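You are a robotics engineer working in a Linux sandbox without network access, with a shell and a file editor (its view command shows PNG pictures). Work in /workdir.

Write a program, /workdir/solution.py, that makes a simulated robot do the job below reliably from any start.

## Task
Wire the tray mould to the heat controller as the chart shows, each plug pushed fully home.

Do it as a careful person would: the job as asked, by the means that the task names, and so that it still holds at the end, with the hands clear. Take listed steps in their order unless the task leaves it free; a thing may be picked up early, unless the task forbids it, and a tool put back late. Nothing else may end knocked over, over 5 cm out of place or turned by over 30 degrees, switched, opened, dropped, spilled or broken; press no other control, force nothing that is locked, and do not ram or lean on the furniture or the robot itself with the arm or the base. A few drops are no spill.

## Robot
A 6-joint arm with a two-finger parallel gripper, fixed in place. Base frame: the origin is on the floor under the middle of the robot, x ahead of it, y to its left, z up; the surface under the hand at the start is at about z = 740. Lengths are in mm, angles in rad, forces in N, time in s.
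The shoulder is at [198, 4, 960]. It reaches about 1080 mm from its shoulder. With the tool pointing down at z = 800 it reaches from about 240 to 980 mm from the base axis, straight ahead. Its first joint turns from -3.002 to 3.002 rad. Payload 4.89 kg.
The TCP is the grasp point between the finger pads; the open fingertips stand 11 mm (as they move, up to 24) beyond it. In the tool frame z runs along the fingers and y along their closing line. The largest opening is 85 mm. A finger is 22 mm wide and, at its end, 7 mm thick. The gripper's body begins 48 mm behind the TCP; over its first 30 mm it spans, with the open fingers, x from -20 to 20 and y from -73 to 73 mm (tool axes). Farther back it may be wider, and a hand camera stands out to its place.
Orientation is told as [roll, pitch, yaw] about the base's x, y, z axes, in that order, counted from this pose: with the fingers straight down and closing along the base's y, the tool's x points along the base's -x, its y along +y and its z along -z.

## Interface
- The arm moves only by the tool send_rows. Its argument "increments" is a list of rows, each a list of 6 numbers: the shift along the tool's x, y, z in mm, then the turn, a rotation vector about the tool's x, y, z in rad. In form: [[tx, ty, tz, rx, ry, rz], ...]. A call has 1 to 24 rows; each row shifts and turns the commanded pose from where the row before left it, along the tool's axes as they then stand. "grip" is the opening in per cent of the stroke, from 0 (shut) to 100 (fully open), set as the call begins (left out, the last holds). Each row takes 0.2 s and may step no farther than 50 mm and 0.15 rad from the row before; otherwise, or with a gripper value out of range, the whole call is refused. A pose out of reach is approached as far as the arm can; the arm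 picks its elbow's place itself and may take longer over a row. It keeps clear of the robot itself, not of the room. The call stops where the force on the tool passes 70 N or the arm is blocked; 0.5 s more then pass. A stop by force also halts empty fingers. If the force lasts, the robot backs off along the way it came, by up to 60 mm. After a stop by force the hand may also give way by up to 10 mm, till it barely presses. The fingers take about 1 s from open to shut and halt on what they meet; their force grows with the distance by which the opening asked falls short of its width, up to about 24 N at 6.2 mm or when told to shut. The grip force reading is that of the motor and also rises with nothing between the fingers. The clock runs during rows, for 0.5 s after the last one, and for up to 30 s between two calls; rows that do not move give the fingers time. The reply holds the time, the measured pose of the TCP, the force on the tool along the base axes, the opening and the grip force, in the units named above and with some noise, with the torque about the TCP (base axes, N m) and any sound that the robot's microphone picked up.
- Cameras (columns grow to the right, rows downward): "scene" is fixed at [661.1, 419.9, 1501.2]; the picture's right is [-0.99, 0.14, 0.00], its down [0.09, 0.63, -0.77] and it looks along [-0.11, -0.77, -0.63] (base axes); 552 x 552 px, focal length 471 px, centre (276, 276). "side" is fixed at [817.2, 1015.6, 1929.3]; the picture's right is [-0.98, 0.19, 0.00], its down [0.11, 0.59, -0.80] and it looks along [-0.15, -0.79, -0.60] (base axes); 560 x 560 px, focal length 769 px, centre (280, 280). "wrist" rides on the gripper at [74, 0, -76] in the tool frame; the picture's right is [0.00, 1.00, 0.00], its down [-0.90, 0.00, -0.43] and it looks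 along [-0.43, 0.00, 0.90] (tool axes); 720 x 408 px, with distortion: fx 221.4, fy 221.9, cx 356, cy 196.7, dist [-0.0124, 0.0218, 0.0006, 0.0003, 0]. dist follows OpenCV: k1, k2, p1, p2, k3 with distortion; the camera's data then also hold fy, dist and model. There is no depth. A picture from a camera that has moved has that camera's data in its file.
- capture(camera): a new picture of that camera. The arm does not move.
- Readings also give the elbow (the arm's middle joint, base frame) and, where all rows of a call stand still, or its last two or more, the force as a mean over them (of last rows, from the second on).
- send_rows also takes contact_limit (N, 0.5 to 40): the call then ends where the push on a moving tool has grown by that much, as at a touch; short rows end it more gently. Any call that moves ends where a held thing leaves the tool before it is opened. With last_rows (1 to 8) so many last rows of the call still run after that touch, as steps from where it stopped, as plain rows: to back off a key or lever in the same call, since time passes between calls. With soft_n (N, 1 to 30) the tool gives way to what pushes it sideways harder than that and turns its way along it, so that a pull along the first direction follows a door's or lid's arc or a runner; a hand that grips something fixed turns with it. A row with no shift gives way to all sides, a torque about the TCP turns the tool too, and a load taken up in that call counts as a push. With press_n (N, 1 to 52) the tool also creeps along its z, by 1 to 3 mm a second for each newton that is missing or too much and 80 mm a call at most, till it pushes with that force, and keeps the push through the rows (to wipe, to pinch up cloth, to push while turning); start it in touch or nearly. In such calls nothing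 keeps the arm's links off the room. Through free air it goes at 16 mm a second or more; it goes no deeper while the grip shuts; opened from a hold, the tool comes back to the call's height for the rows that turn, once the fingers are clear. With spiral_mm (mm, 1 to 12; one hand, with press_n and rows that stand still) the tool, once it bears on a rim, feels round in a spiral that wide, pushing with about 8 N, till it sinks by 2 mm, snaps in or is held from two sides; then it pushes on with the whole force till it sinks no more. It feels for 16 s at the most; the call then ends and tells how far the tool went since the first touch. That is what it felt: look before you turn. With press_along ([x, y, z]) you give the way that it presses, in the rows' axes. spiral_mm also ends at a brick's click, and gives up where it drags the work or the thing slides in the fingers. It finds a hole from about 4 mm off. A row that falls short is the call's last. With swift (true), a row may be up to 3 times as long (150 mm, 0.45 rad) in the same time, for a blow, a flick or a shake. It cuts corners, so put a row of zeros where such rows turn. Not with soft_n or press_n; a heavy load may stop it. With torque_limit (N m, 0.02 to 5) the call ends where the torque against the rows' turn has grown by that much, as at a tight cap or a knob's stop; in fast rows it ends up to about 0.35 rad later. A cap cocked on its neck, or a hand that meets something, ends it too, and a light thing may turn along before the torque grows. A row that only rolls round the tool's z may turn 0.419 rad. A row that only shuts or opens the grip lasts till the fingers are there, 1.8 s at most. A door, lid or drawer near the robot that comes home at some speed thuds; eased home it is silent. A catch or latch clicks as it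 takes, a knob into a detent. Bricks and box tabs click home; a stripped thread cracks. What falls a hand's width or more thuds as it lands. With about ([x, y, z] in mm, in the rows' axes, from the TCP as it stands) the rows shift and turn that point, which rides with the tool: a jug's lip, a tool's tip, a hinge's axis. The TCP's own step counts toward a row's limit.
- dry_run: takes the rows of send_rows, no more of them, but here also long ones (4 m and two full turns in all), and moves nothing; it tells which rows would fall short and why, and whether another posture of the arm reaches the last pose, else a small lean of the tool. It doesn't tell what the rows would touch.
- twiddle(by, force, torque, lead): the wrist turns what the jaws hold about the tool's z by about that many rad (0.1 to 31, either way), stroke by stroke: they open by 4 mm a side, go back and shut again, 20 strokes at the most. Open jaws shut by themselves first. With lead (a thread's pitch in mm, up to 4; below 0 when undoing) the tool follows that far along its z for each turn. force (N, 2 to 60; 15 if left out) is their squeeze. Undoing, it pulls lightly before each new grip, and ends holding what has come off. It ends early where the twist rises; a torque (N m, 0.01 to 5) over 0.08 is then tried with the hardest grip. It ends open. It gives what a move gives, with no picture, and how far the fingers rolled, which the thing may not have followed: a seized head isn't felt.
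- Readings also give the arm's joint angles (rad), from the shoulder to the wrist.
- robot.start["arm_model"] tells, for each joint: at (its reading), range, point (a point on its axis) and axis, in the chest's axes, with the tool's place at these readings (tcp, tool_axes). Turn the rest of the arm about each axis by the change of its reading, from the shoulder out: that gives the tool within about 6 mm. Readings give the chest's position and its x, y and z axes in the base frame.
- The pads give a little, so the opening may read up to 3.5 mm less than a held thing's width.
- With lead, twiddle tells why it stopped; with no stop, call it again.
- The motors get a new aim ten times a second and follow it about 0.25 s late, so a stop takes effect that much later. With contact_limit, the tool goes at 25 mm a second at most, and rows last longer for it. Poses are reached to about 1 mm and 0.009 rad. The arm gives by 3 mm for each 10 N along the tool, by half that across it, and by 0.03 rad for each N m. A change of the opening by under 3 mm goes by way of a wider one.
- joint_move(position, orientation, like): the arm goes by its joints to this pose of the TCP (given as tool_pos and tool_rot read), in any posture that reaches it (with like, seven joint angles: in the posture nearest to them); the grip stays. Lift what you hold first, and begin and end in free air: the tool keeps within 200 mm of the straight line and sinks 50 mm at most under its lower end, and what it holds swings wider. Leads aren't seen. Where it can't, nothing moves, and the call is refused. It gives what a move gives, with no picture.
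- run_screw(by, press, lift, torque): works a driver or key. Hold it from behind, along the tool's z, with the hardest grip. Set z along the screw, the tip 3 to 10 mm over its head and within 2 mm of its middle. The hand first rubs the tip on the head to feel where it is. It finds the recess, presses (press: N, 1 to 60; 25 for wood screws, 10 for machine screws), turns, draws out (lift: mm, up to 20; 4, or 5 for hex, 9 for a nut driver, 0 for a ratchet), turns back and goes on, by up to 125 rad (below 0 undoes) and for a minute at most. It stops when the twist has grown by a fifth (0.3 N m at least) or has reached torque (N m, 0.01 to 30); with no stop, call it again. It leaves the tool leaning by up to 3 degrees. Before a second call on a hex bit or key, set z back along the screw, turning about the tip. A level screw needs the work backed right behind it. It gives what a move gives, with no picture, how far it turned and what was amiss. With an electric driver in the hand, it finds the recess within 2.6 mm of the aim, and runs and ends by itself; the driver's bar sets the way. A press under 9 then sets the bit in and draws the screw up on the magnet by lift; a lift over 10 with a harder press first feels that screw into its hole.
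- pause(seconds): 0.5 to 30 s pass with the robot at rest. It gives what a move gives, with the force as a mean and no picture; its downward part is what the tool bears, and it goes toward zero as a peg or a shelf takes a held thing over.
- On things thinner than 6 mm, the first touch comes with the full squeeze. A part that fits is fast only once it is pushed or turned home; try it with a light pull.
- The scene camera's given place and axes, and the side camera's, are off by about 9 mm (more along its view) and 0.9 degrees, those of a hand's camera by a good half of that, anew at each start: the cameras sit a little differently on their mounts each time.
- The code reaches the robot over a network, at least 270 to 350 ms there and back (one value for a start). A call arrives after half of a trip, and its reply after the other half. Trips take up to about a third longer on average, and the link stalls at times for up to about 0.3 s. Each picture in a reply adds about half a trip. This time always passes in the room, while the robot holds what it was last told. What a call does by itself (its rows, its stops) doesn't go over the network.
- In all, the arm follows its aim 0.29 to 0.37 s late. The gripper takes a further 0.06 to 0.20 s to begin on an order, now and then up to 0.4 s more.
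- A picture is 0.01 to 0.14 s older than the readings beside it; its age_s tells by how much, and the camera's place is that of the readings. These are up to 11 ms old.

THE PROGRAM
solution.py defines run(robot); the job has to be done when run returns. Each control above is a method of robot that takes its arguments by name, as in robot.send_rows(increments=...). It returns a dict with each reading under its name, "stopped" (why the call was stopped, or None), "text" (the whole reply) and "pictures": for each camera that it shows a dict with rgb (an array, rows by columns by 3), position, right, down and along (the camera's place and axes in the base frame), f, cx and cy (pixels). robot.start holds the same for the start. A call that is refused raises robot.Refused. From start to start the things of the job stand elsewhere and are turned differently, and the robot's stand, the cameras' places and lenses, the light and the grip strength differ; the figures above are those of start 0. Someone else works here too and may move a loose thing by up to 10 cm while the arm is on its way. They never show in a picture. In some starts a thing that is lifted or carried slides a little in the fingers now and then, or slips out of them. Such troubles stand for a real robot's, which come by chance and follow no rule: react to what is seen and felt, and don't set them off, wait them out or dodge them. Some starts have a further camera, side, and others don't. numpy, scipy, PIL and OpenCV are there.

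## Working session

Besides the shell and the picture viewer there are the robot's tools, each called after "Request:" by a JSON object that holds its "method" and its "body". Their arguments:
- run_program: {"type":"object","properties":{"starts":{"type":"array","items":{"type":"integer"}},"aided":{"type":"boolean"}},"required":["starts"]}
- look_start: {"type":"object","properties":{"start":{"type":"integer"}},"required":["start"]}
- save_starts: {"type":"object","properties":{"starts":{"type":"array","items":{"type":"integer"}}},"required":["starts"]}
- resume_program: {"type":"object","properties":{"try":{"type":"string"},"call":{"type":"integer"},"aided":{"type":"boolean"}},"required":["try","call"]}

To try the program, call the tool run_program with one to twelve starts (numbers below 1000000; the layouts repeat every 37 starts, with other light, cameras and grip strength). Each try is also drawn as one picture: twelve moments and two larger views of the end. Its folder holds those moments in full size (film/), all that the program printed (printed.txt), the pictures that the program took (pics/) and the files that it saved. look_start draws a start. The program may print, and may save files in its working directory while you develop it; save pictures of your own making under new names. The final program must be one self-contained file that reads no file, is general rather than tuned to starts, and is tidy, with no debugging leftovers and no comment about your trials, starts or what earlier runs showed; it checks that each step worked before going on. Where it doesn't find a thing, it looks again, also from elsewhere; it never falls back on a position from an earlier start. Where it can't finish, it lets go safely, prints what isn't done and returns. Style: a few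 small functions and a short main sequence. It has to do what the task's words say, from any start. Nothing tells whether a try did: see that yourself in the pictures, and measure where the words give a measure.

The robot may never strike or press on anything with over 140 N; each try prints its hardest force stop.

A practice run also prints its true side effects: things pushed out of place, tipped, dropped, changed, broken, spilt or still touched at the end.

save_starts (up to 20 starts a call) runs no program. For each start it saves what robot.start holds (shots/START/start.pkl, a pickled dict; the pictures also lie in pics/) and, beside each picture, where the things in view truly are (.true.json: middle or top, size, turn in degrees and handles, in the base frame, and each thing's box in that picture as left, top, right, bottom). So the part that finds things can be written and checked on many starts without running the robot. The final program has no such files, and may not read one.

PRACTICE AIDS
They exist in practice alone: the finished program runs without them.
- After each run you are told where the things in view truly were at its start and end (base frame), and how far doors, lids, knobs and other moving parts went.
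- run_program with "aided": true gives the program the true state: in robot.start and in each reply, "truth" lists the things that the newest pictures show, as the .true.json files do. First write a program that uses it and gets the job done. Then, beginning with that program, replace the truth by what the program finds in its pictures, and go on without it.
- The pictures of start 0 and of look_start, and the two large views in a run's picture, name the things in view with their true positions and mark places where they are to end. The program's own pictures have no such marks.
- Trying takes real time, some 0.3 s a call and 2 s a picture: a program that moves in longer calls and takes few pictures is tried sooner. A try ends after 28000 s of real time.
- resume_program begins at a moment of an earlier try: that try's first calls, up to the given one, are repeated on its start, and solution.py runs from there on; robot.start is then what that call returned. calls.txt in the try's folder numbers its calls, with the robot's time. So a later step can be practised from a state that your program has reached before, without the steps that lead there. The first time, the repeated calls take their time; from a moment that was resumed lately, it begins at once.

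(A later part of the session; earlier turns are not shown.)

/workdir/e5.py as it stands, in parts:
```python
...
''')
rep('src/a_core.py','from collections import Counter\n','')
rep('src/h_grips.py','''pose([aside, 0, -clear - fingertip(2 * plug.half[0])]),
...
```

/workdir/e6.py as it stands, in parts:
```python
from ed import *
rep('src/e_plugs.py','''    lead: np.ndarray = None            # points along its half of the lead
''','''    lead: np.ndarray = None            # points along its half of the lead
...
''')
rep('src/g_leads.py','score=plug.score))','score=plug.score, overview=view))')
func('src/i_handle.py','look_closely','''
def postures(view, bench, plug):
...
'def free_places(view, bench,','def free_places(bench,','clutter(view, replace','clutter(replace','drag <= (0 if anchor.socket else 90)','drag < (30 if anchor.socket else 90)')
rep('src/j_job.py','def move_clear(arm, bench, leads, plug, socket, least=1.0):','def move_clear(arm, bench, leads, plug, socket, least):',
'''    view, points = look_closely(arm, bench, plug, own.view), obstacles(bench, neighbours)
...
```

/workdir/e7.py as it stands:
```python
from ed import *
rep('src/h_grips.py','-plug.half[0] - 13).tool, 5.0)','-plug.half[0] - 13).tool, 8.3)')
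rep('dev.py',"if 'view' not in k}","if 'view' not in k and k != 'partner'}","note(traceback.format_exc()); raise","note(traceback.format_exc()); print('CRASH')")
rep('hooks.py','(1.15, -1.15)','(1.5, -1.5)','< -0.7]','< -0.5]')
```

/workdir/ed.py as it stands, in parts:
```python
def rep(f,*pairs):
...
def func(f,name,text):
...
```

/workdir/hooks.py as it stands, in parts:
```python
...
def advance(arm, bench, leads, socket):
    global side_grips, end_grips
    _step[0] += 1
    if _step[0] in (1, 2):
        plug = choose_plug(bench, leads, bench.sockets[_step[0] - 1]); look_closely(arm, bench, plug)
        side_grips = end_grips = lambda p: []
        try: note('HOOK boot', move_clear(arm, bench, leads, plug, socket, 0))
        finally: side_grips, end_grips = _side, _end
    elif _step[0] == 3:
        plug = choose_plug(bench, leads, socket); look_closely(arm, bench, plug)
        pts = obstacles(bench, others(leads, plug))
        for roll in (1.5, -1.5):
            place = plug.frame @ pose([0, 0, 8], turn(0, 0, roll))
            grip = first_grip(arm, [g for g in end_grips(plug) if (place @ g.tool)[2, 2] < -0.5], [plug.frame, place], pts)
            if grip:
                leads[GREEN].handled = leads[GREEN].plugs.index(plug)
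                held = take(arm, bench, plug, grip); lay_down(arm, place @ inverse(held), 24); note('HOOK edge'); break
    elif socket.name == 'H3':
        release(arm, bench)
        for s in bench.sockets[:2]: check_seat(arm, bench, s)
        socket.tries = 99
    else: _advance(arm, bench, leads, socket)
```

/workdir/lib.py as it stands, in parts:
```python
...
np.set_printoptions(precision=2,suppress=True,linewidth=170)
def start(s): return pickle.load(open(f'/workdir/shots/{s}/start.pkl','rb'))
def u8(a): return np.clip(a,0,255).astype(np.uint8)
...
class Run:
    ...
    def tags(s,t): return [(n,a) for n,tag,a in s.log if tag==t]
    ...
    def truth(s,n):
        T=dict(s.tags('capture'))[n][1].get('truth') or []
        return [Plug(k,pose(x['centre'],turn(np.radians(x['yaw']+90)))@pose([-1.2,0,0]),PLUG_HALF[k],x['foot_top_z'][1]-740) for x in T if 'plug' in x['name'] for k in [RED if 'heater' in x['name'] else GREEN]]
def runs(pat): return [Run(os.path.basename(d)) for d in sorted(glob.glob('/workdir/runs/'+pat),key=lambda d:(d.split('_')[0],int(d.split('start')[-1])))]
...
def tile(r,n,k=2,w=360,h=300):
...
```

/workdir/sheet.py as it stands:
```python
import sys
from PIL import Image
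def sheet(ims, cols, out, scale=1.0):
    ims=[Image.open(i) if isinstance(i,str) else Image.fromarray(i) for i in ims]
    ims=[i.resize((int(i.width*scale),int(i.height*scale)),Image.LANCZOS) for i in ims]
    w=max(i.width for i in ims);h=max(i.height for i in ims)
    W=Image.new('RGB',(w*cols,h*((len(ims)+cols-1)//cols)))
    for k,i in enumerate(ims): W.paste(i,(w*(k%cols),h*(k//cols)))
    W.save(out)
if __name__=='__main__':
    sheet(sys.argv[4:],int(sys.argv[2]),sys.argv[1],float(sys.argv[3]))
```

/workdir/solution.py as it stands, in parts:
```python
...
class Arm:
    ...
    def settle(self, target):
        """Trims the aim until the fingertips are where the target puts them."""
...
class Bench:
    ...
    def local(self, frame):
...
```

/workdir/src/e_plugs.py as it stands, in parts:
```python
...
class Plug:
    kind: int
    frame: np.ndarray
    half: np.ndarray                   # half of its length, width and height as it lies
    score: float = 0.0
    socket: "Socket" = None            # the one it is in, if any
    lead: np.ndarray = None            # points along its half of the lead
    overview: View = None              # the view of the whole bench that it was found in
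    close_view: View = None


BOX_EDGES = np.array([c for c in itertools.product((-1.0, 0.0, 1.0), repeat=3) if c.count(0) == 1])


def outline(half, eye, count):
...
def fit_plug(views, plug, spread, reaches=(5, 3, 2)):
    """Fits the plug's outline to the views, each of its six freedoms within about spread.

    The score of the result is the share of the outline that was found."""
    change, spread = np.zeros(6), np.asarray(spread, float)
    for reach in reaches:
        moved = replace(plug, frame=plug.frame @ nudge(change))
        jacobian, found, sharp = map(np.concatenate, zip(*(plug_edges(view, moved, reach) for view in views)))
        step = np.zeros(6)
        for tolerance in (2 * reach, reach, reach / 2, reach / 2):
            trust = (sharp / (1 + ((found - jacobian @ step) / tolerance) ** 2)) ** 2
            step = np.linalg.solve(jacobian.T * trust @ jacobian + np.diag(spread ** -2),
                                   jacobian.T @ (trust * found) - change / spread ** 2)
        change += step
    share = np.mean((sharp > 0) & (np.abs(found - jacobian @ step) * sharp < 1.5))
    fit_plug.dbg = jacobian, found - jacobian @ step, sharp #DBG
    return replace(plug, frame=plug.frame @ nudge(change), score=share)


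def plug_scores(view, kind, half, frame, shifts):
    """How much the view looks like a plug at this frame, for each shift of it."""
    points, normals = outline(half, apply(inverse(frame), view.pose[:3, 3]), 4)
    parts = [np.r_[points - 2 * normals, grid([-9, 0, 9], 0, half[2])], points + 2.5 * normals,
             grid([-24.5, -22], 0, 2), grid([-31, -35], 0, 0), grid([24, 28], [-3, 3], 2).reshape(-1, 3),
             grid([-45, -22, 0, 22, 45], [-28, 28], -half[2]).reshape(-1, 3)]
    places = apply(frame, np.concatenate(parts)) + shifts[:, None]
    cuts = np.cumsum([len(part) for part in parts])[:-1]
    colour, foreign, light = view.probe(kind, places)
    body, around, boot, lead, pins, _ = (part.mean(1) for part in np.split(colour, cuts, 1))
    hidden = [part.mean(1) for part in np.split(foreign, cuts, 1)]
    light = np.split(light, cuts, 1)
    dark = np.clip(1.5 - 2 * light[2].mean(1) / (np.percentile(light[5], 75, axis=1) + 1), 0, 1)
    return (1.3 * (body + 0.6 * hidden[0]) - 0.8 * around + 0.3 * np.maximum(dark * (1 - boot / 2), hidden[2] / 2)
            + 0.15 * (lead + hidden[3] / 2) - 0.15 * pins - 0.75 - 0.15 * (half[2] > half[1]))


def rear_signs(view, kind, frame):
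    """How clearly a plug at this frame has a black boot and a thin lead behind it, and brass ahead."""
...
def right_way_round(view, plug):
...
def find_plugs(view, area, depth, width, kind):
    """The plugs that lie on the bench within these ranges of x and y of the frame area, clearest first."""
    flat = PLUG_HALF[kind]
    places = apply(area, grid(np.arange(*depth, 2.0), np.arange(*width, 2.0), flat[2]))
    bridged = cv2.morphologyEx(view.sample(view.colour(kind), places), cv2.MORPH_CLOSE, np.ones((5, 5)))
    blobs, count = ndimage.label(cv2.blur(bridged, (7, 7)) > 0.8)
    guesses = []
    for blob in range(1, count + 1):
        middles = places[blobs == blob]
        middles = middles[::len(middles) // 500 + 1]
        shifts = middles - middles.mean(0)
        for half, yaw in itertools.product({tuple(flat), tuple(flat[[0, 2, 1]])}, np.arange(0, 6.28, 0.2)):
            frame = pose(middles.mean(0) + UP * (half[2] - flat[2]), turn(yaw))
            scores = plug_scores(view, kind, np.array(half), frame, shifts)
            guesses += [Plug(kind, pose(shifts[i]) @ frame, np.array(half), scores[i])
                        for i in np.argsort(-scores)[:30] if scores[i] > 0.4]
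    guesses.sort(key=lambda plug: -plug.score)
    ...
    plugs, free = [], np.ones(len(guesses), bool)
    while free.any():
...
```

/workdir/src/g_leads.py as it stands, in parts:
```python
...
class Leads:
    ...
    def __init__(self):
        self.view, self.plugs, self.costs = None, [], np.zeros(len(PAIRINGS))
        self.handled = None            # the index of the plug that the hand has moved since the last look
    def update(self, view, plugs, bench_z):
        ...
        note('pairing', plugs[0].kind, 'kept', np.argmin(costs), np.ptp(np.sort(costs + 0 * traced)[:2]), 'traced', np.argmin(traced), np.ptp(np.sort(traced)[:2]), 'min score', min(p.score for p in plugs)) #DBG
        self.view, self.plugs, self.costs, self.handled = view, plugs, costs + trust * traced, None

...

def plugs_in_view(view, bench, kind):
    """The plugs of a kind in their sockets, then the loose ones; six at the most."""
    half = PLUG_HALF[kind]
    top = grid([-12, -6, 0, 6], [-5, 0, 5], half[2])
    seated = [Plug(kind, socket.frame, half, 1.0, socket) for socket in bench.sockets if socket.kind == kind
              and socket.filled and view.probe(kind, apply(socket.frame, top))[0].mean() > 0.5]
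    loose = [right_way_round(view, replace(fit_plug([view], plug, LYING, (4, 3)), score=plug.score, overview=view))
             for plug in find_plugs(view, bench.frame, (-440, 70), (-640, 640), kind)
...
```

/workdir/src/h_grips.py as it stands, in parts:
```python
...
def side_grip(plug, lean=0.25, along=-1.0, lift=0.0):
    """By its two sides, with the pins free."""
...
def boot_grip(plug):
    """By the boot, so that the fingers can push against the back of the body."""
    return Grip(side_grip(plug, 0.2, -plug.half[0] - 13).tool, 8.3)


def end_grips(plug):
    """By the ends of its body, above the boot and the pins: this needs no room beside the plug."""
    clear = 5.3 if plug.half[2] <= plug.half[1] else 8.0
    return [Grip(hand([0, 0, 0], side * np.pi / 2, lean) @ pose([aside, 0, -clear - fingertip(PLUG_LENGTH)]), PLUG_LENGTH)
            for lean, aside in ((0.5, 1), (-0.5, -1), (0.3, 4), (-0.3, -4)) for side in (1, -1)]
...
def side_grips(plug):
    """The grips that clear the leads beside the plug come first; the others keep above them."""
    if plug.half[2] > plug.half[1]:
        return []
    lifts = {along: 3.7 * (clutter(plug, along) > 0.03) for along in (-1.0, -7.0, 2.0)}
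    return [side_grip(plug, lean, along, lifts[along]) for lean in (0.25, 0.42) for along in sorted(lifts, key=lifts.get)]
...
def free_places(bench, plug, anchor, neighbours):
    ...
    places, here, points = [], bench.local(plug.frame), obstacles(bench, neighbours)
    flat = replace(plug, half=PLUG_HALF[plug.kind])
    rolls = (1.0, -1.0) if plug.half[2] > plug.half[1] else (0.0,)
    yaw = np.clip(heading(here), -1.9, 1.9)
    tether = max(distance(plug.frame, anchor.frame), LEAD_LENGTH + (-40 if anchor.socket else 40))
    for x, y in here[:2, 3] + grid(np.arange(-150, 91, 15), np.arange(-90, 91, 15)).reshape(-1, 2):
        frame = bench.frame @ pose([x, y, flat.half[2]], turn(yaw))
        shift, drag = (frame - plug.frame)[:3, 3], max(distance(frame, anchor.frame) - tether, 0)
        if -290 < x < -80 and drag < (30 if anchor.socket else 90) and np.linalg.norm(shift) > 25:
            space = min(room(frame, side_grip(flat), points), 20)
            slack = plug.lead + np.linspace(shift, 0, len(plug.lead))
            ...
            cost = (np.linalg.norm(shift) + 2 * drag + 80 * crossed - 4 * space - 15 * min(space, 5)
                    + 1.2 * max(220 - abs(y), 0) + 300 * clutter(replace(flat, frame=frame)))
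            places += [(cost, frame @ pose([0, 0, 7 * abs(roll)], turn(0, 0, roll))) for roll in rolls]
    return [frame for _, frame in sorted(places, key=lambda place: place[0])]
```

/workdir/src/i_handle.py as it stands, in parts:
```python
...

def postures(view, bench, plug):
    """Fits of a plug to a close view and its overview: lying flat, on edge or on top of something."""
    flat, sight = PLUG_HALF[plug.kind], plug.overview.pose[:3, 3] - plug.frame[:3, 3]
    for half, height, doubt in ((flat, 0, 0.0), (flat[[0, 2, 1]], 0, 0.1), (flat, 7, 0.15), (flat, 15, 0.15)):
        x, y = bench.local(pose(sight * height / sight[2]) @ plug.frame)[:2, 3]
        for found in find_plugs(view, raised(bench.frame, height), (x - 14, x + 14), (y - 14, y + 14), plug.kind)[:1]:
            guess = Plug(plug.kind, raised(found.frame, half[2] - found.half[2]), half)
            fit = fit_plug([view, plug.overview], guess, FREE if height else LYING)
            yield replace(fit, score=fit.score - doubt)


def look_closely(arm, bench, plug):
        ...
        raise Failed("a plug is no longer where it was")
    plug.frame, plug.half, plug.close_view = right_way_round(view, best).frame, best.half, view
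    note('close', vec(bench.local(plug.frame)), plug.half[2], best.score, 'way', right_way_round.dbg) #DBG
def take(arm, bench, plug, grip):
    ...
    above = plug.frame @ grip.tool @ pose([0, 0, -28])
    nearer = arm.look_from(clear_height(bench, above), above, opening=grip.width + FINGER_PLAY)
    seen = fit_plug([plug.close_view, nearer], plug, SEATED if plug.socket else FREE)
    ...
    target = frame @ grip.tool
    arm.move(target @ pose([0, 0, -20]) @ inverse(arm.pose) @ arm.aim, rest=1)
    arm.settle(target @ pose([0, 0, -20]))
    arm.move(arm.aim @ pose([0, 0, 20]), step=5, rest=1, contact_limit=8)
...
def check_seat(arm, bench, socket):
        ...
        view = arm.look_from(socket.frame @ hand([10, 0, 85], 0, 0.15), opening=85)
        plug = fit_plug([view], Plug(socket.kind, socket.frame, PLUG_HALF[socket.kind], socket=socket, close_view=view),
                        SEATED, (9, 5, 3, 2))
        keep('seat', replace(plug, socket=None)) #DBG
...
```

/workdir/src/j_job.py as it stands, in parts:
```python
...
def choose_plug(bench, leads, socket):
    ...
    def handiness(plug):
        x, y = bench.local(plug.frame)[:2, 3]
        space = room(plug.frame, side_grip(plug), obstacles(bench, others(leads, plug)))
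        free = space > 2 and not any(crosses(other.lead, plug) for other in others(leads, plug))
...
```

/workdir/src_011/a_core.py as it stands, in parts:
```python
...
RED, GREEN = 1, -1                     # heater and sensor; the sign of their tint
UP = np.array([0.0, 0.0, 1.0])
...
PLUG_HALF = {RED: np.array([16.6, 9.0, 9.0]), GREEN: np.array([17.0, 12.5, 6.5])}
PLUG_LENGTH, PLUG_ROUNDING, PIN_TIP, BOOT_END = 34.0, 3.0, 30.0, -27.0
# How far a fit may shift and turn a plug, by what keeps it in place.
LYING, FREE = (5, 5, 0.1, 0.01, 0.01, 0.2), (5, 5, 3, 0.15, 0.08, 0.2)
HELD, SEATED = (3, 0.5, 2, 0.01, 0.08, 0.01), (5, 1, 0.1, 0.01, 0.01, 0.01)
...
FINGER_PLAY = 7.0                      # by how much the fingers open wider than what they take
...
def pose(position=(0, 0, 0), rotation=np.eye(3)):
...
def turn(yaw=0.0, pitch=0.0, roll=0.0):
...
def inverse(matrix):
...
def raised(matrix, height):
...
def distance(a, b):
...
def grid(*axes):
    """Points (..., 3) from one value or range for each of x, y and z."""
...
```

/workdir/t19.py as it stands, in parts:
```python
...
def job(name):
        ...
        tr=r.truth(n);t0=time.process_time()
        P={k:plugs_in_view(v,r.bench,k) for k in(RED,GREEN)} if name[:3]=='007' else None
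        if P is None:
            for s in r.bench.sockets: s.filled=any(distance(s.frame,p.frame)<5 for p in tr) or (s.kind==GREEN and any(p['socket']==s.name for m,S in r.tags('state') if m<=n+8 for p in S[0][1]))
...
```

Request:
{"method": "run_program", "body": {"starts": [45,43], "aided": true}}

```text
start 45: the program ran to its end; ended at 318 s after 172 calls; force stops 0; side effects: none; picture: runs/013_start45/film.png
truly, at the start (base frame, mm): heater lead middle [302.0, 469.0, 744.0]; heater plug middle [106.0, 662.0, 749.0], turned 45.0 degrees; heater plug middle [497.0, 276.0, 749.0], turned -135.0 degrees; sensor lead middle [247.0, 593.0, 743.0]; sensor plug middle [46.0, 780.0, 746.0], turned 47.0 degrees; sensor plug middle [438.0, 398.0, 746.0], turned -140.0 degrees; heater lead middle [325.0, 569.0, 744.0]; heater plug middle [128.0, 760.0, 749.0], turned 44.0 degrees; heater plug middle [515.0, 373.0, 749.0], turned -145.0 degrees; sensor lead middle [436.0, 559.0, 743.0]; sensor plug middle [222.0, 724.0, 746.0], turned 42.0 degrees; sensor plug middle [651.0, 392.0, 746.0], turned -136.0 degrees; heater lead middle [417.0, 556.0, 745.0]; heater plug middle [258.0, 774.0, 749.0], turned 46.0 degrees; heater plug middle [591.0, 351.0, 749.0], turned -129.0 degrees; sensor lead middle [430.0, 673.0, 743.0]
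truly, at the end (base frame, mm): heater lead middle [236.0, 596.0, 752.0]; heater plug middle [39.0, 731.0, 749.0], turned 27.0 degrees; heater plug middle [464.0, 659.0, 782.0], turned -45.0 degrees; sensor lead middle [347.0, 516.0, 750.0]; sensor plug middle [404.0, 718.0, 782.0], turned -45.0 degrees; sensor plug middle [505.0, 344.0, 746.0], turned -129.0 degrees; heater lead middle [325.0, 569.0, 744.0]; heater plug middle [128.0, 760.0, 749.0], turned 44.0 degrees; heater plug middle [515.0, 373.0, 749.0], turned -145.0 degrees; sensor lead middle [436.0, 559.0, 743.0]; sensor plug middle [222.0, 724.0, 746.0], turned 42.0 degrees; sensor plug middle [651.0, 392.0, 746.0], turned -136.0 degrees; heater lead middle [417.0, 556.0, 745.0]; heater plug middle [258.0, 774.0, 749.0], turned 46.0 degrees; heater plug middle [591.0, 351.0, 749.0], turned -129.0 degrees; sensor lead middle [430.0, 673.0, 743.0]
The wiring is not done: a plug slipped from the fingers; sockets still empty: H3, HB, S2, HC, H2, SA, S1, SB, H1, SC.

start 43: the program ran to its end; ended at 489 s after 277 calls; force stops 0; side effects: none; picture: runs/013_start43/film.png
truly, at the start (base frame, mm): heater lead middle [524.0, -341.0, 744.0]; heater plug middle [703.0, -133.0, 749.0], turned -41.0 degrees; heater plug middle [346.0, -549.0, 749.0], turned 139.0 degrees; sensor lead middle [614.0, -310.0, 743.0]; sensor plug middle [813.0, -122.0, 746.0], turned -47.0 degrees; sensor plug middle [415.0, -498.0, 746.0], turned 133.0 degrees; heater lead middle [568.0, -426.0, 744.0]; heater plug middle [748.0, -219.0, 749.0], turned -41.0 degrees; heater plug middle [388.0, -633.0, 749.0], turned 139.0 degrees; sensor lead middle [699.0, -390.0, 743.0]; sensor plug middle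 [905.0, -214.0, 746.0], turned -45.0 degrees; sensor plug middle [480.0, -552.0, 746.0], turned 129.0 degrees; heater lead middle [644.0, -478.0, 745.0]; heater plug middle [811.0, -265.0, 749.0], turned -29.0 degrees; heater plug middle [452.0, -672.0, 749.0], turned 139.0 degrees; sensor lead middle [612.0, -555.0, 743.0]
truly, at the end (base frame, mm): heater lead middle [602.0, -304.0, 752.0]; heater plug middle [739.0, -105.0, 749.0], turned -63.0 degrees; heater plug middle [659.0, -535.0, 782.0], turned -135.0 degrees; sensor lead middle [524.0, -399.0, 748.0]; sensor plug middle [714.0, -470.0, 779.0], turned -136.0 degrees; sensor plug middle [365.0, -558.0, 746.0], turned 147.0 degrees; heater lead middle [568.0, -426.0, 744.0]; heater plug middle [748.0, -219.0, 749.0], turned -41.0 degrees; heater plug middle [388.0, -633.0, 749.0], turned 139.0 degrees; sensor lead middle [699.0, -390.0, 743.0]; sensor plug middle [905.0, -214.0, 746.0], turned -45.0 degrees; sensor plug middle [480.0, -552.0, 746.0], turned 129.0 degrees; heater lead middle [644.0, -478.0, 745.0]; heater plug middle [811.0, -265.0, 749.0], turned -29.0 degrees; heater plug middle [452.0, -672.0, 749.0], turned 139.0 degrees; sensor lead middle [612.0, -555.0, 743.0]
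The wiring is not done: something is in the fingers' way; sockets still empty: H3, HB, S2, HC, H2, SA, S1, SB, H1, SC.
```

```bash
cd /workdir; python summ.py '013_*'; grep -v "pairing\|chart\|down\|=====" runs/013_start45/out.txt | cut -c1-120 | tail -n +3 | head -90
```

```text
013_start43 g45 snaps 1 S3 mB!40 F47(is in the fingers' way) mB!53 RESEAT105 F113(is in the fingers' way) HA RESEAT145 H3 RESEAT166 F173(is in the fingers' way) RESEAT181 F187(is in the fingers' way) RESEAT195 F201(is in the fingers' way) RESEAT209 F215(is in the fingers' way) RESEAT223 F225(no longer where it was) RESEAT233 F241(is in the fingers' way) RESEAT249 F258(is in the fingers' way) RESEAT266 F275(is in the fingers' way)
013_start45 g22 snaps 2 S3 mB!40 F48(ipped from the fingers) mB!54 RESEAT102 HA RESEAT145 H3
[40 71] close [-225.4  337.7    6.5   -0.1   -0.    92.4] 6.5 1.0 way 2.98
[40 71] MOVE from [-225.4  337.7] to [-270.4  337.7] width 8.3 least 0
[42 76] above [ 0.2 -0.  -0.4 -5.4 -1.3 -0.3] 0.81 0.61 grip [-30.    0.   -2.8   0.  -11.5   0. ]
[45 82] shut 7.9 [0.2, 0.5, 0.7]
[48 86]   ! stopped in row 5: the force on the tool changed by as much as was asked; the commanded pos 
[48 86] FAILED a plug slipped from the fingers
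[54 101] close [-263.  -334.5    9.    -0.    -0.   -90.5] 9.0 0.91 way 2.0
[54 101] MOVE from [-263.  -334.5] to [-263.  -304.5] width 8.3 least 0
[56 106] above [-0.2  0.2  0.7  4.2  0.9  2.1] 0.98 0.94 grip [-29.7   0.   -5.    0.  -11.5   0. ]
[59 112] shut 8.4 [0.1, -0.4, -0.7]
[62 116] HOOK boot True
[68 131] close [-268.7  339.9    6.5    0.    -0.    92.7] 6.5 1.0 way 2.99
[70 134] above [ 0.1  0.   0.6 -6.9 -0.5 -0.3] 1.0 1.0 grip [  0.   -3.    3.4  22.5  22.5 -88. ]
[73 140] shut 34.0 [-0.4, 1.4, -1.2]
[76 147] HOOK edge
[82 160] close [-252.9  342.     6.5   -0.    -0.    93.1] 6.5 1.0 way 2.87
[82 160] PLUG S3 1
[84 166] above [ 0.1  0.1 -0.  -0.9 -1.   0.1] 1.0 1.0 grip [ -1.    0.   -2.3   0.  -14.3   0. ]
[87 171] shut 24.8 [0.2, 0.2, 0.3]
[91 178] held [ 0.5  0.2  0.  -0.1 -0.5  0.2] 1.0 true [-0.7 -0.3 -0. ] 90
[95 185] enter [-8.  -0.1  0.  -0.1  0.1 -0.3] [-4.2 -0.2  1. ]
[102 197] seat S3 [-7.   0.3] 0.82 true [-6.2  0.5 -0.4] 90
[102 197] RESEAT
[104 199] above [ 1.7  0.1 -0.   0.  -0.  -0.1] 0.59 0.45 grip [-30.    0.   -2.8   0.  -11.5   0. ]
[111 211] shut 8.3 [0.3, -0.6, 0.2]
[112 211]   push -7.3 0.04
[113 213]   push -4.52 9.82
[114 215]   !  snap
[114 215]   push -1.97 20.41
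[115 217]   push -1.84 24.39
[117 220]   eased [-1.8  0.2 -0.7  0.   0.3 -0.5] [-2.4 -1.5 -0.2]
[125 235] close [-261.1 -308.1    9.     0.1   -0.   -90.6] 9.0 0.94 way 2.0
[125 235] PLUG HA 1
[127 240] above [-0.1  0.   0.8  0.3  0.3  0. ] 0.99 1.0 grip [ -1.1   0.   -4.5   0.  -14.3   0. ]
[132 249] shut 18.1 [0.4, 0.5, -0.2]
[136 256] held [ 2.6  0.2 -0.8  0.1 -2.3 -0.2] 0.98 true [ 1.6 -0.   0.1] 90
[138 260] enter [-8.3 -0.2 -0.  -0.   0.2  0.2] [-3.4 -1.4 -0.2]
[145 271] seat HA [-4.4  0.2] 0.81 true [-5.3 -0.4 -0.4] 90
[145 271] RESEAT
[147 274] above [-0.1 -0.2 -0.   0.1 -0.  -0.1] 0.81 0.81 grip [-29.7   0.   -5.    0.  -11.5   0. ]
[153 284] shut 8.8 [0.0, 0.1, -0.3]
[154 284]   push -6.57 -0.13
[155 286]   push -3.75 9.48
[156 288]   !  snap
[156 288]   push -1.7 20.58
[157 290]   push -1.64 23.42
[158 292]   eased [-1.6 -0.2 -0.3  0.2  0.3 -0.3] [-4.7 -0.  -0.2]
[168 311] seat S3 [0.2 0.3] 0.82 true [-1.3 -0.2 -0.4] 91
[170 314] seat HA [0.4 0.6] 0.81 true [-1.  -0.4 -0.4] 90
```

```bash
cd /workdir; grep -v "pairing\|chart\|=====" runs/013_start43/out.txt | cut -c1-120 | sed -n '3,12p;/seat S3/,$p' | head -42; cat > t16.py <<'E'
from lib import *
r=Run('013_start43')
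N=[n for n,_ in r.tags('above')];S=[n for n,_ in r.tags('seat')];print(N,S)
sheet([tile(r,n,1.5,300,300) for n in (N[0],S[0],N[4],S[2],N[7])],5,'v/a.png')
E
python t16.py
```

```text
[40 70] close [-198.   357.8    6.5   -0.    -0.1   88.5] 6.5 1.0 way 2.99
[40 70] MOVE from [-198.   357.8] to [-243.   357.8] width 8.3 least 0
[42 75] above [ 0.1 -0.4 -0.1  0.9 -1.3  2.2] 0.81 0.61 grip [-30.    0.   -2.8   0.  -11.5   0. ]
[46 81] down [-0.1  1.2 -2.  -0.2 -0.2  0.2] [0.2, -0.2, -1.1]
[47 83] shut 2.6 [-1.4, -0.1, 4.5]
[47 83] FAILED something is in the fingers' way
[53 97] close [-227.  -272.1    9.    -0.     0.   -86.4] 9.0 0.89 way 2.0
[53 97] MOVE from [-227.  -272.1] to [-272.  -272.1] width 8.3 least 0
[55 102] above [-0.1  0.4  0.6  4.   0.3  1.4] 0.94 1.0 grip [-29.7   0.   -5.    0.  -11.5   0. ]
[60 110] down [ 0.1 -1.3  1.1  0.1 -0.3 -0. ] [0.1, 0.5, 0.6]
[105 196] seat S3 [-5.8  0.1] 0.82 true [-5.1 -0.3 -0.3] 91
[105 196] RESEAT
[107 198] above [-0.2  0.2 -0.   0.  -0.1  0.1] 0.58 0.45 grip [-30.    0.   -2.8   0.  -11.5   0. ]
[112 206] down [-0.   1.6 -0.6 -0.2 -0.   0.1] [-0.1, 0.1, 0.2]
[113 208] shut 2.1 [-1.6, -0.1, 1.0]
[113 208] FAILED something is in the fingers' way
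[119 220] close [-274.5 -274.1    9.    -0.     0.   -91.1] 9.0 0.9 way 2.0
[119 220] PLUG HA 1
[121 225] above [-0.   0.7  0.3  4.  -0.   1.6] 0.91 1.0 grip [ -1.1   0.   -4.5   0.  -14.3   0. ]
[127 234] down [ 0.3  0.1  0.8 -0.1 -0.2  0.3] [-0.2, 0.3, -0.1]
[128 236] shut 17.9 [0.4, -0.1, 0.8]
[132 242] held [ 1.   0.3 -0.7  0.1 -1.7 -0.2] 0.98 true [ 0.1  0.  -0.6] 90
[138 252] enter [-8.3  0.  -0.3 -0.3 -0.3  0. ] [-3.4 -2.8  2.4]
[145 263] seat HA [-5.5  0.2] 0.81 true [-4.7 -0.4 -0.3] 90
[145 263] RESEAT
[147 265] above [-0.1  0.1 -0.   0.1 -0.   0. ] 0.71 0.81 grip [-29.7   0.   -5.    0.  -11.5   0. ]
[150 271] down [ 0.1  1.7 -0.8  0.3  0.1  0.1] [-0.5, 0.5, -0.3]
[151 272] shut 8.2 [0.2, -0.4, 0.1]
[152 272]   push -7.63 0.08
[153 275]   push -5.67 12.39
[154 277]   !  snap
[154 277]   push -1.75 14.53
[155 279]   push -1.38 27.17
[156 281]   eased [-1.6  0.1 -0.8  0.1  0.3 -0.3] [-2.7 -1.5  0.7]
[166 299] seat S3 [-6.2  0.9] 0.82 true [-5.8  0.4 -2.3] 93
[166 299] RESEAT
[168 301] above [-0.2  0.  -0.   0.  -0.1 -0.3] 0.62 0.43 grip [-30.    0.   -2.8   0.  -11.5   0. ]
[172 308] down [-0.8 -0.7  1.6  0.2  0.2 -0.2] [-0.2, 0.2, -0.1]
[173 310] shut 0.3 [-0.2, 0.8, 1.5]
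[173 310] FAILED something is in the fingers' way
[181 324] seat S3 [-6.1  0.3] 0.82 true [-5.8  0.4 -2.3] 95
[181 324] RESEAT
[42, 55, 72, 87, 107, 121, 147, 168, 183, 197, 211, 225, 235, 251, 268] [105, 145, 166, 181, 195, 209, 223, 233, 249, 266]
```

View /workdir/v/a.png

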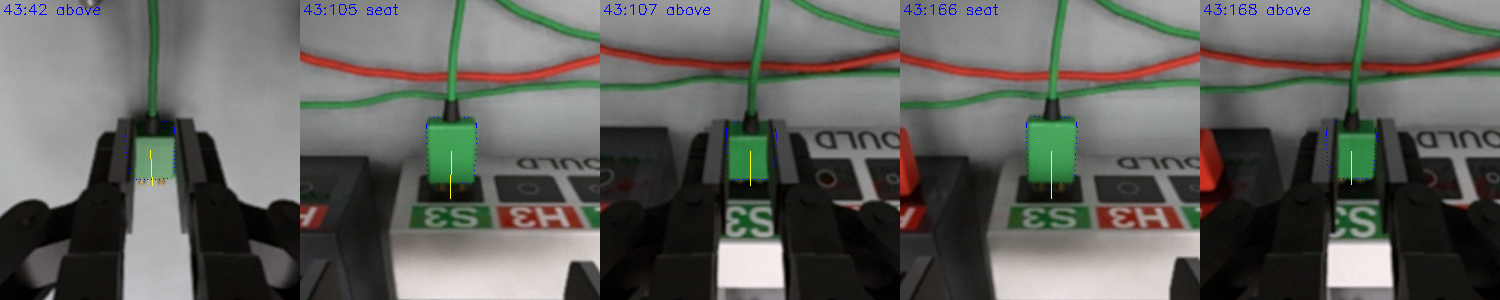

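```bash
cd /workdir && cat > e8.py <<'E'
from ed import *
rep('src/h_grips.py','side_grip(plug, 0.2, -plug.half[0] - 13).tool, 8.3)','side_grip(plug, 0.0, -plug.half[0] - 13, -4.0 if plug.socket else -0.5).tool, BOOT_WIDTH)',
'''    clear = 5.3 if plug.half[2] <= plug.half[1] else 8.0
''','','-clear - fingertip','-5.3 - fingertip','def end_grips(plug):','def end_grips():','By the ends of its body','By the ends of the body',
'''    if plug.half[2] > plug.half[1]:
        return []
''','','''    flat = replace(plug, half=PLUG_HALF[plug.kind])
    rolls = (1.0, -1.0) if plug.half[2] > plug.half[1] else (0.0,)
''','','[x, y, flat.half[2]]','[x, y, plug.half[2]]','side_grip(flat)','side_grip(plug)','replace(flat, frame','replace(plug, frame',
'places += [(cost, frame @ pose([0, 0, 7 * abs(roll)], turn(0, 0, roll))) for roll in rolls]','places.append((cost, frame))')
rep('src/a_core.py','PLUG_LENGTH, PLUG_ROUNDING, PIN_TIP, BOOT_END = 34.0, 3.0, 30.0, -27.0','PLUG_LENGTH, PLUG_ROUNDING, PIN_TIP, BOOT_END, BOOT_WIDTH = 34.0, 3.0, 30.0, -27.0, 8.3')
rep('src/j_job.py','end_grips(plug)','end_grips()')
rep('src/e_plugs.py','''    half: np.ndarray                   # half of its length, width and height as it lies
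''','','''    close_view: View = None
''','''    close_view: View = None

    @property
    def half(self):
        return PLUG_HALF[self.kind]
''','def plug_scores(view, kind, half, frame, shifts):','def plug_scores(view, kind, frame, shifts):','''for each shift of it."""
''','''for each shift of it."""
    half = PLUG_HALF[kind]
''',' - 0.75 - 0.15 * (half[2] > half[1]))',' - 0.75)','''    flat = PLUG_HALF[kind]
''','','np.arange(*width, 2.0), flat[2])','np.arange(*width, 2.0), PLUG_HALF[kind][2])',
'''        for half, yaw in itertools.product({tuple(flat), tuple(flat[[0, 2, 1]])}, np.arange(0, 6.28, 0.2)):
            frame = pose(middles.mean(0) + UP * (half[2] - flat[2]), turn(yaw))
            scores = plug_scores(view, kind, np.array(half), frame, shifts)
            guesses += [Plug(kind, pose(shifts[i]) @ frame, np.array(half), scores[i])
''','''        for yaw in np.arange(0, 2 * np.pi, 0.2):
            frame = pose(middles.mean(0), turn(yaw))
            scores = plug_scores(view, kind, frame, shifts)
            guesses += [Plug(kind, pose(shifts[i]) @ frame, scores[i])
''')
rep('src/g_leads.py','''    half = PLUG_HALF[kind]
    top = grid([-12, -6, 0, 6], [-5, 0, 5], half[2])''','''    top = grid([-12, -6, 0, 6], [-5, 0, 5], PLUG_HALF[kind][2])''','socket.frame, half, 1.0','socket.frame, 1.0')
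func('src/i_handle.py','postures','''
def postures(view, bench, plug):
    """Fits of a plug to a close view and its overview: on the bench, or on top of something."""
    sight = plug.overview.pose[:3, 3] - plug.frame[:3, 3]
    for height, spread, doubt in ((0, LYING, 0.0), (7, FREE, 0.15), (15, FREE, 0.15)):
        x, y = bench.local(pose(sight * height / sight[2]) @ plug.frame)[:2, 3]
        for found in find_plugs(view, raised(bench.frame, height), (x - 14, x + 14), (y - 14, y + 14), plug.kind)[:1]:
            fit = fit_plug([view, plug.overview], found, spread)
            yield replace(fit, score=fit.score - doubt)
''')
rep('src/i_handle.py','plug.frame, plug.half, plug.close_view = right_way_round(view, best).frame, best.half, view','plug.frame, plug.close_view = right_way_round(view, best).frame, view',
'Plug(socket.kind, socket.frame, PLUG_HALF[socket.kind], socket=socket, close_view=view),\n                        SEATED','Plug(socket.kind, socket.frame, socket=socket, close_view=view), SEATED',
'above, opening=grip.width + FINGER_PLAY)','above, opening=max(grip.width, 2 * plug.half[1]) + FINGER_PLAY)',
'@ inverse(arm.pose) @ arm.aim, rest=1)\n    arm.settle(target','@ inverse(arm.pose) @ arm.aim, rest=1, opening=grip.width + FINGER_PLAY)\n    arm.settle(target')
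rep('hooks.py','lambda p: []','lambda *p: []','_step[0] == 3','_step[0] == -3')
rep('lib.py',"@pose([-1.2,0,0]),PLUG_HALF[k],","@pose([-1.2,0,0]),","def start(s)","_P=Plug\ndef Plug(*a,half=None,**k): return _P(*a,**k)\ndef start(s)")
E
python e8.py; cat src/*.py dev.py hooks.py > solution.py; python -c "import solution"; python t19.py '011_start67'
```

```text
011_start67 150 cam [-227, 4, 355] 1 [-85, 244, 8] 5 160 6 0.63
011_start67 190 cam [-226, 0, 356] 1 [-143, 249, 8] 2 178 6 0.52
011_start67 202 cam [-228, 3, 357] 1 [-143, 249, 8] 2 177 6 0.58
011_start67 222 cam [-226, 0, 356] 1 [-98, 258, 8] 3 178 6 0.56
011_start67 228 cam [-133, 0, 408] 1 [-98, 258, 8] 1 179 6 0.66
0.8422454830000028 33
```

Request:
{"method": "run_program", "body": {"starts": [43], "aided": true}}

```text
start 43: the program ran to its end; ended at 290 s after 167 calls; force stops 0; side effects: none; picture: runs/014_start43/film.png
truly, at the start (base frame, mm): heater lead middle [524.0, -341.0, 744.0]; heater plug middle [703.0, -133.0, 749.0], turned -41.0 degrees; heater plug middle [346.0, -549.0, 749.0], turned 139.0 degrees; sensor lead middle [614.0, -310.0, 743.0]; sensor plug middle [813.0, -122.0, 746.0], turned -47.0 degrees; sensor plug middle [415.0, -498.0, 746.0], turned 133.0 degrees; heater lead middle [568.0, -426.0, 744.0]; heater plug middle [748.0, -219.0, 749.0], turned -41.0 degrees; heater plug middle [388.0, -633.0, 749.0], turned 139.0 degrees; sensor lead middle [699.0, -390.0, 743.0]; sensor plug middle [905.0, -214.0, 746.0], turned -45.0 degrees; sensor plug middle [480.0, -552.0, 746.0], turned 129.0 degrees; heater lead middle [644.0, -478.0, 745.0]; heater plug middle [811.0, -265.0, 749.0], turned -29.0 degrees; heater plug middle [452.0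, -672.0, 749.0], turned 139.0 degrees; sensor lead middle [612.0, -555.0, 743.0]
truly, at the end (base frame, mm): heater lead middle [612.0, -303.0, 752.0]; heater plug middle [751.0, -97.0, 749.0], turned -57.0 degrees; heater plug middle [659.0, -535.0, 782.0], turned -135.0 degrees; sensor lead middle [518.0, -416.0, 749.0]; sensor plug middle [718.0, -475.0, 781.0], turned -135.0 degrees; sensor plug middle [352.0, -578.0, 746.0], turned 146.0 degrees; heater lead middle [568.0, -426.0, 744.0]; heater plug middle [748.0, -219.0, 749.0], turned -41.0 degrees; heater plug middle [388.0, -633.0, 749.0], turned 139.0 degrees; sensor lead middle [699.0, -390.0, 743.0]; sensor plug middle [905.0, -214.0, 746.0], turned -45.0 degrees; sensor plug middle [480.0, -552.0, 746.0], turned 129.0 degrees; heater lead middle [644.0, -478.0, 745.0]; heater plug middle [811.0, -265.0, 749.0], turned -29.0 degrees; heater plug middle [452.0, -672.0, 749.0], turned 139.0 degrees; sensor lead middle [612.0, -555.0, 743.0]
The wiring is not done: the plugs would not stay where they were put; sockets still empty: H3, HB, S2, HC, H2, SA, S1, SB, H1, SC.
```

```bash
cd /workdir; python summ.py '014_*'; grep "shut\|seat\|HOOK\|above\|eased" runs/014_start43/out.txt | cut -c1-80
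```

```text
014_start43 g45 snaps 2 S3 mB!40 mB!58 RESEAT98 HA RESEAT142 H3
[42 73] above [-0.   0.1  0.3 -2.4 -0.5 -0.3] 1.0 1.0 grip [-30.    0.   -5.5   
[49 84] shut 8.7 [-0.4, -0.7, 0.2]
[52 89] HOOK boot True
[60 107] above [-0.   0.3  0.3  3.2 -0.3  0.9] 0.97 1.0 grip [-29.6   0.   -7.7 
[67 118] shut 8.4 [-0.5, -0.3, 0.7]
[70 122] HOOK boot True
[78 140] above [-0.   0.3  0.4 -0.9 -1.3 -1.1] 1.0 1.0 grip [ -1.    0.   -2.3  
[83 149] shut 24.8 [0.7, 0.2, 0.5]
[98 174] seat S3 [-5.7  0.3] 0.82 true [-5.8  0.5 -0.3] 90
[100 177] above [-0.1 -0.  -0.   0.  -0.1 -0.1] 0.82 0.82 grip [-30.   0.  -9.  
[105 185] shut 8.2 [0.2, -0.4, 0.1]
[110 193]   eased [-1.4 -0.1 -1.6  0.   0.5 -0.1] [-3.8  1.1 -0. ]
[120 213] above [ 0.   0.6  0.4  3.4 -0.9  1.8] 0.9 1.0 grip [ -1.1   0.   -4.5 
[127 224] shut 17.9 [0.6, -0.4, 0.6]
[142 248] seat HA [-5.7  0.2] 0.81 true [-4.7 -0.4 -0.3] 90
[144 250] above [-0.2  0.1 -0.   0.1 -0.  -0.1] 0.81 0.81 grip [-29.6   0.  -11.
[148 257] shut 8.2 [0.4, 0.4, 0.4]
[153 266]   eased [-2.2 -0.3 -0.5  0.3  0.2  0.1] [-5.2  1.8  0.5]
[163 283] seat S3 [0.3 0. ] 0.82 true [ 0.6 -0.2 -1.3] 91
[165 286] seat HA [0.6 0.1] 0.81 true [ 1.  -0.4 -0.3] 91
```

```bash
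cd /workdir && cat > e9.py <<'E'
from ed import *
func('src/e_plugs.py','right_way_round','''
def right_way_round(view, plug, earlier):
    """The plug, turned end for end if the view, or the earlier plugs near it, speak for that."""
    turned = plug.frame @ pose(rotation=turn(np.pi))
    signs = np.clip(rear_signs(view, plug.kind, plug.frame) - rear_signs(view, plug.kind, turned), -1, 1).sum()
    right_way_round.dbg = signs #DBG
    signs += np.clip(sum(other.frame[:3, 0] @ plug.frame[:3, 0] * np.exp(-(distance(other.frame, plug.frame) / 70) ** 2)
                         for other in earlier), -0.9, 0.9)
    return plug if signs >= 0 else replace(plug, frame=turned)
''')
rep('src/g_leads.py','def plugs_in_view(view, bench, kind):','def plugs_in_view(view, bench, kind, earlier):','overview=view))','overview=view), earlier)','plugs_in_view(view, bench, kind)\n','plugs_in_view(view, bench, kind, leads[kind].plugs)\n',
'self.view, self.plugs, self.costs = None, [], np','self.plugs, self.costs = [], np','self.view, self.plugs, self.costs, self.handled = view, plugs','self.plugs, self.costs, self.handled = plugs')
rep('src/i_handle.py','right_way_round(view, best)','right_way_round(view, best, [plug])')
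rep('t19.py','''        P={k:plugs_in_view(v,r.bench,k) for k in(RED,GREEN)} if''','''        E=([S[0] for m,S in r.tags('state') if m<n] or [[[],[]]])[-1];E={k:[Plug(**p) for p in e] for k,e in zip((RED,GREEN),E)}
        for e in E[RED]:
            t=min(r.truth(max(m for m,S in r.tags('state') if m<n)),key=lambda t:distance(t.frame,e.frame)+99*(t.kind!=RED))
            if distance(t.frame,e.frame)<10: e.frame=t.frame
        P={k:plugs_in_view(v,r.bench,k,[]) for k in(RED,GREEN)} if''','P={k:plugs_in_view(v,r.bench,k) for k in(RED,GREEN)}\n','P={k:plugs_in_view(v,r.bench,k,E[k]) for k in(RED,GREEN)}\n')
E
python e9.py; python t19.py '011_start67'; sh build.sh
```

```text
011_start67 150 cam [-227, 4, 355] 1 [-85, 244, 8] 5 160 6 0.63
0.8881984799999998 33
```

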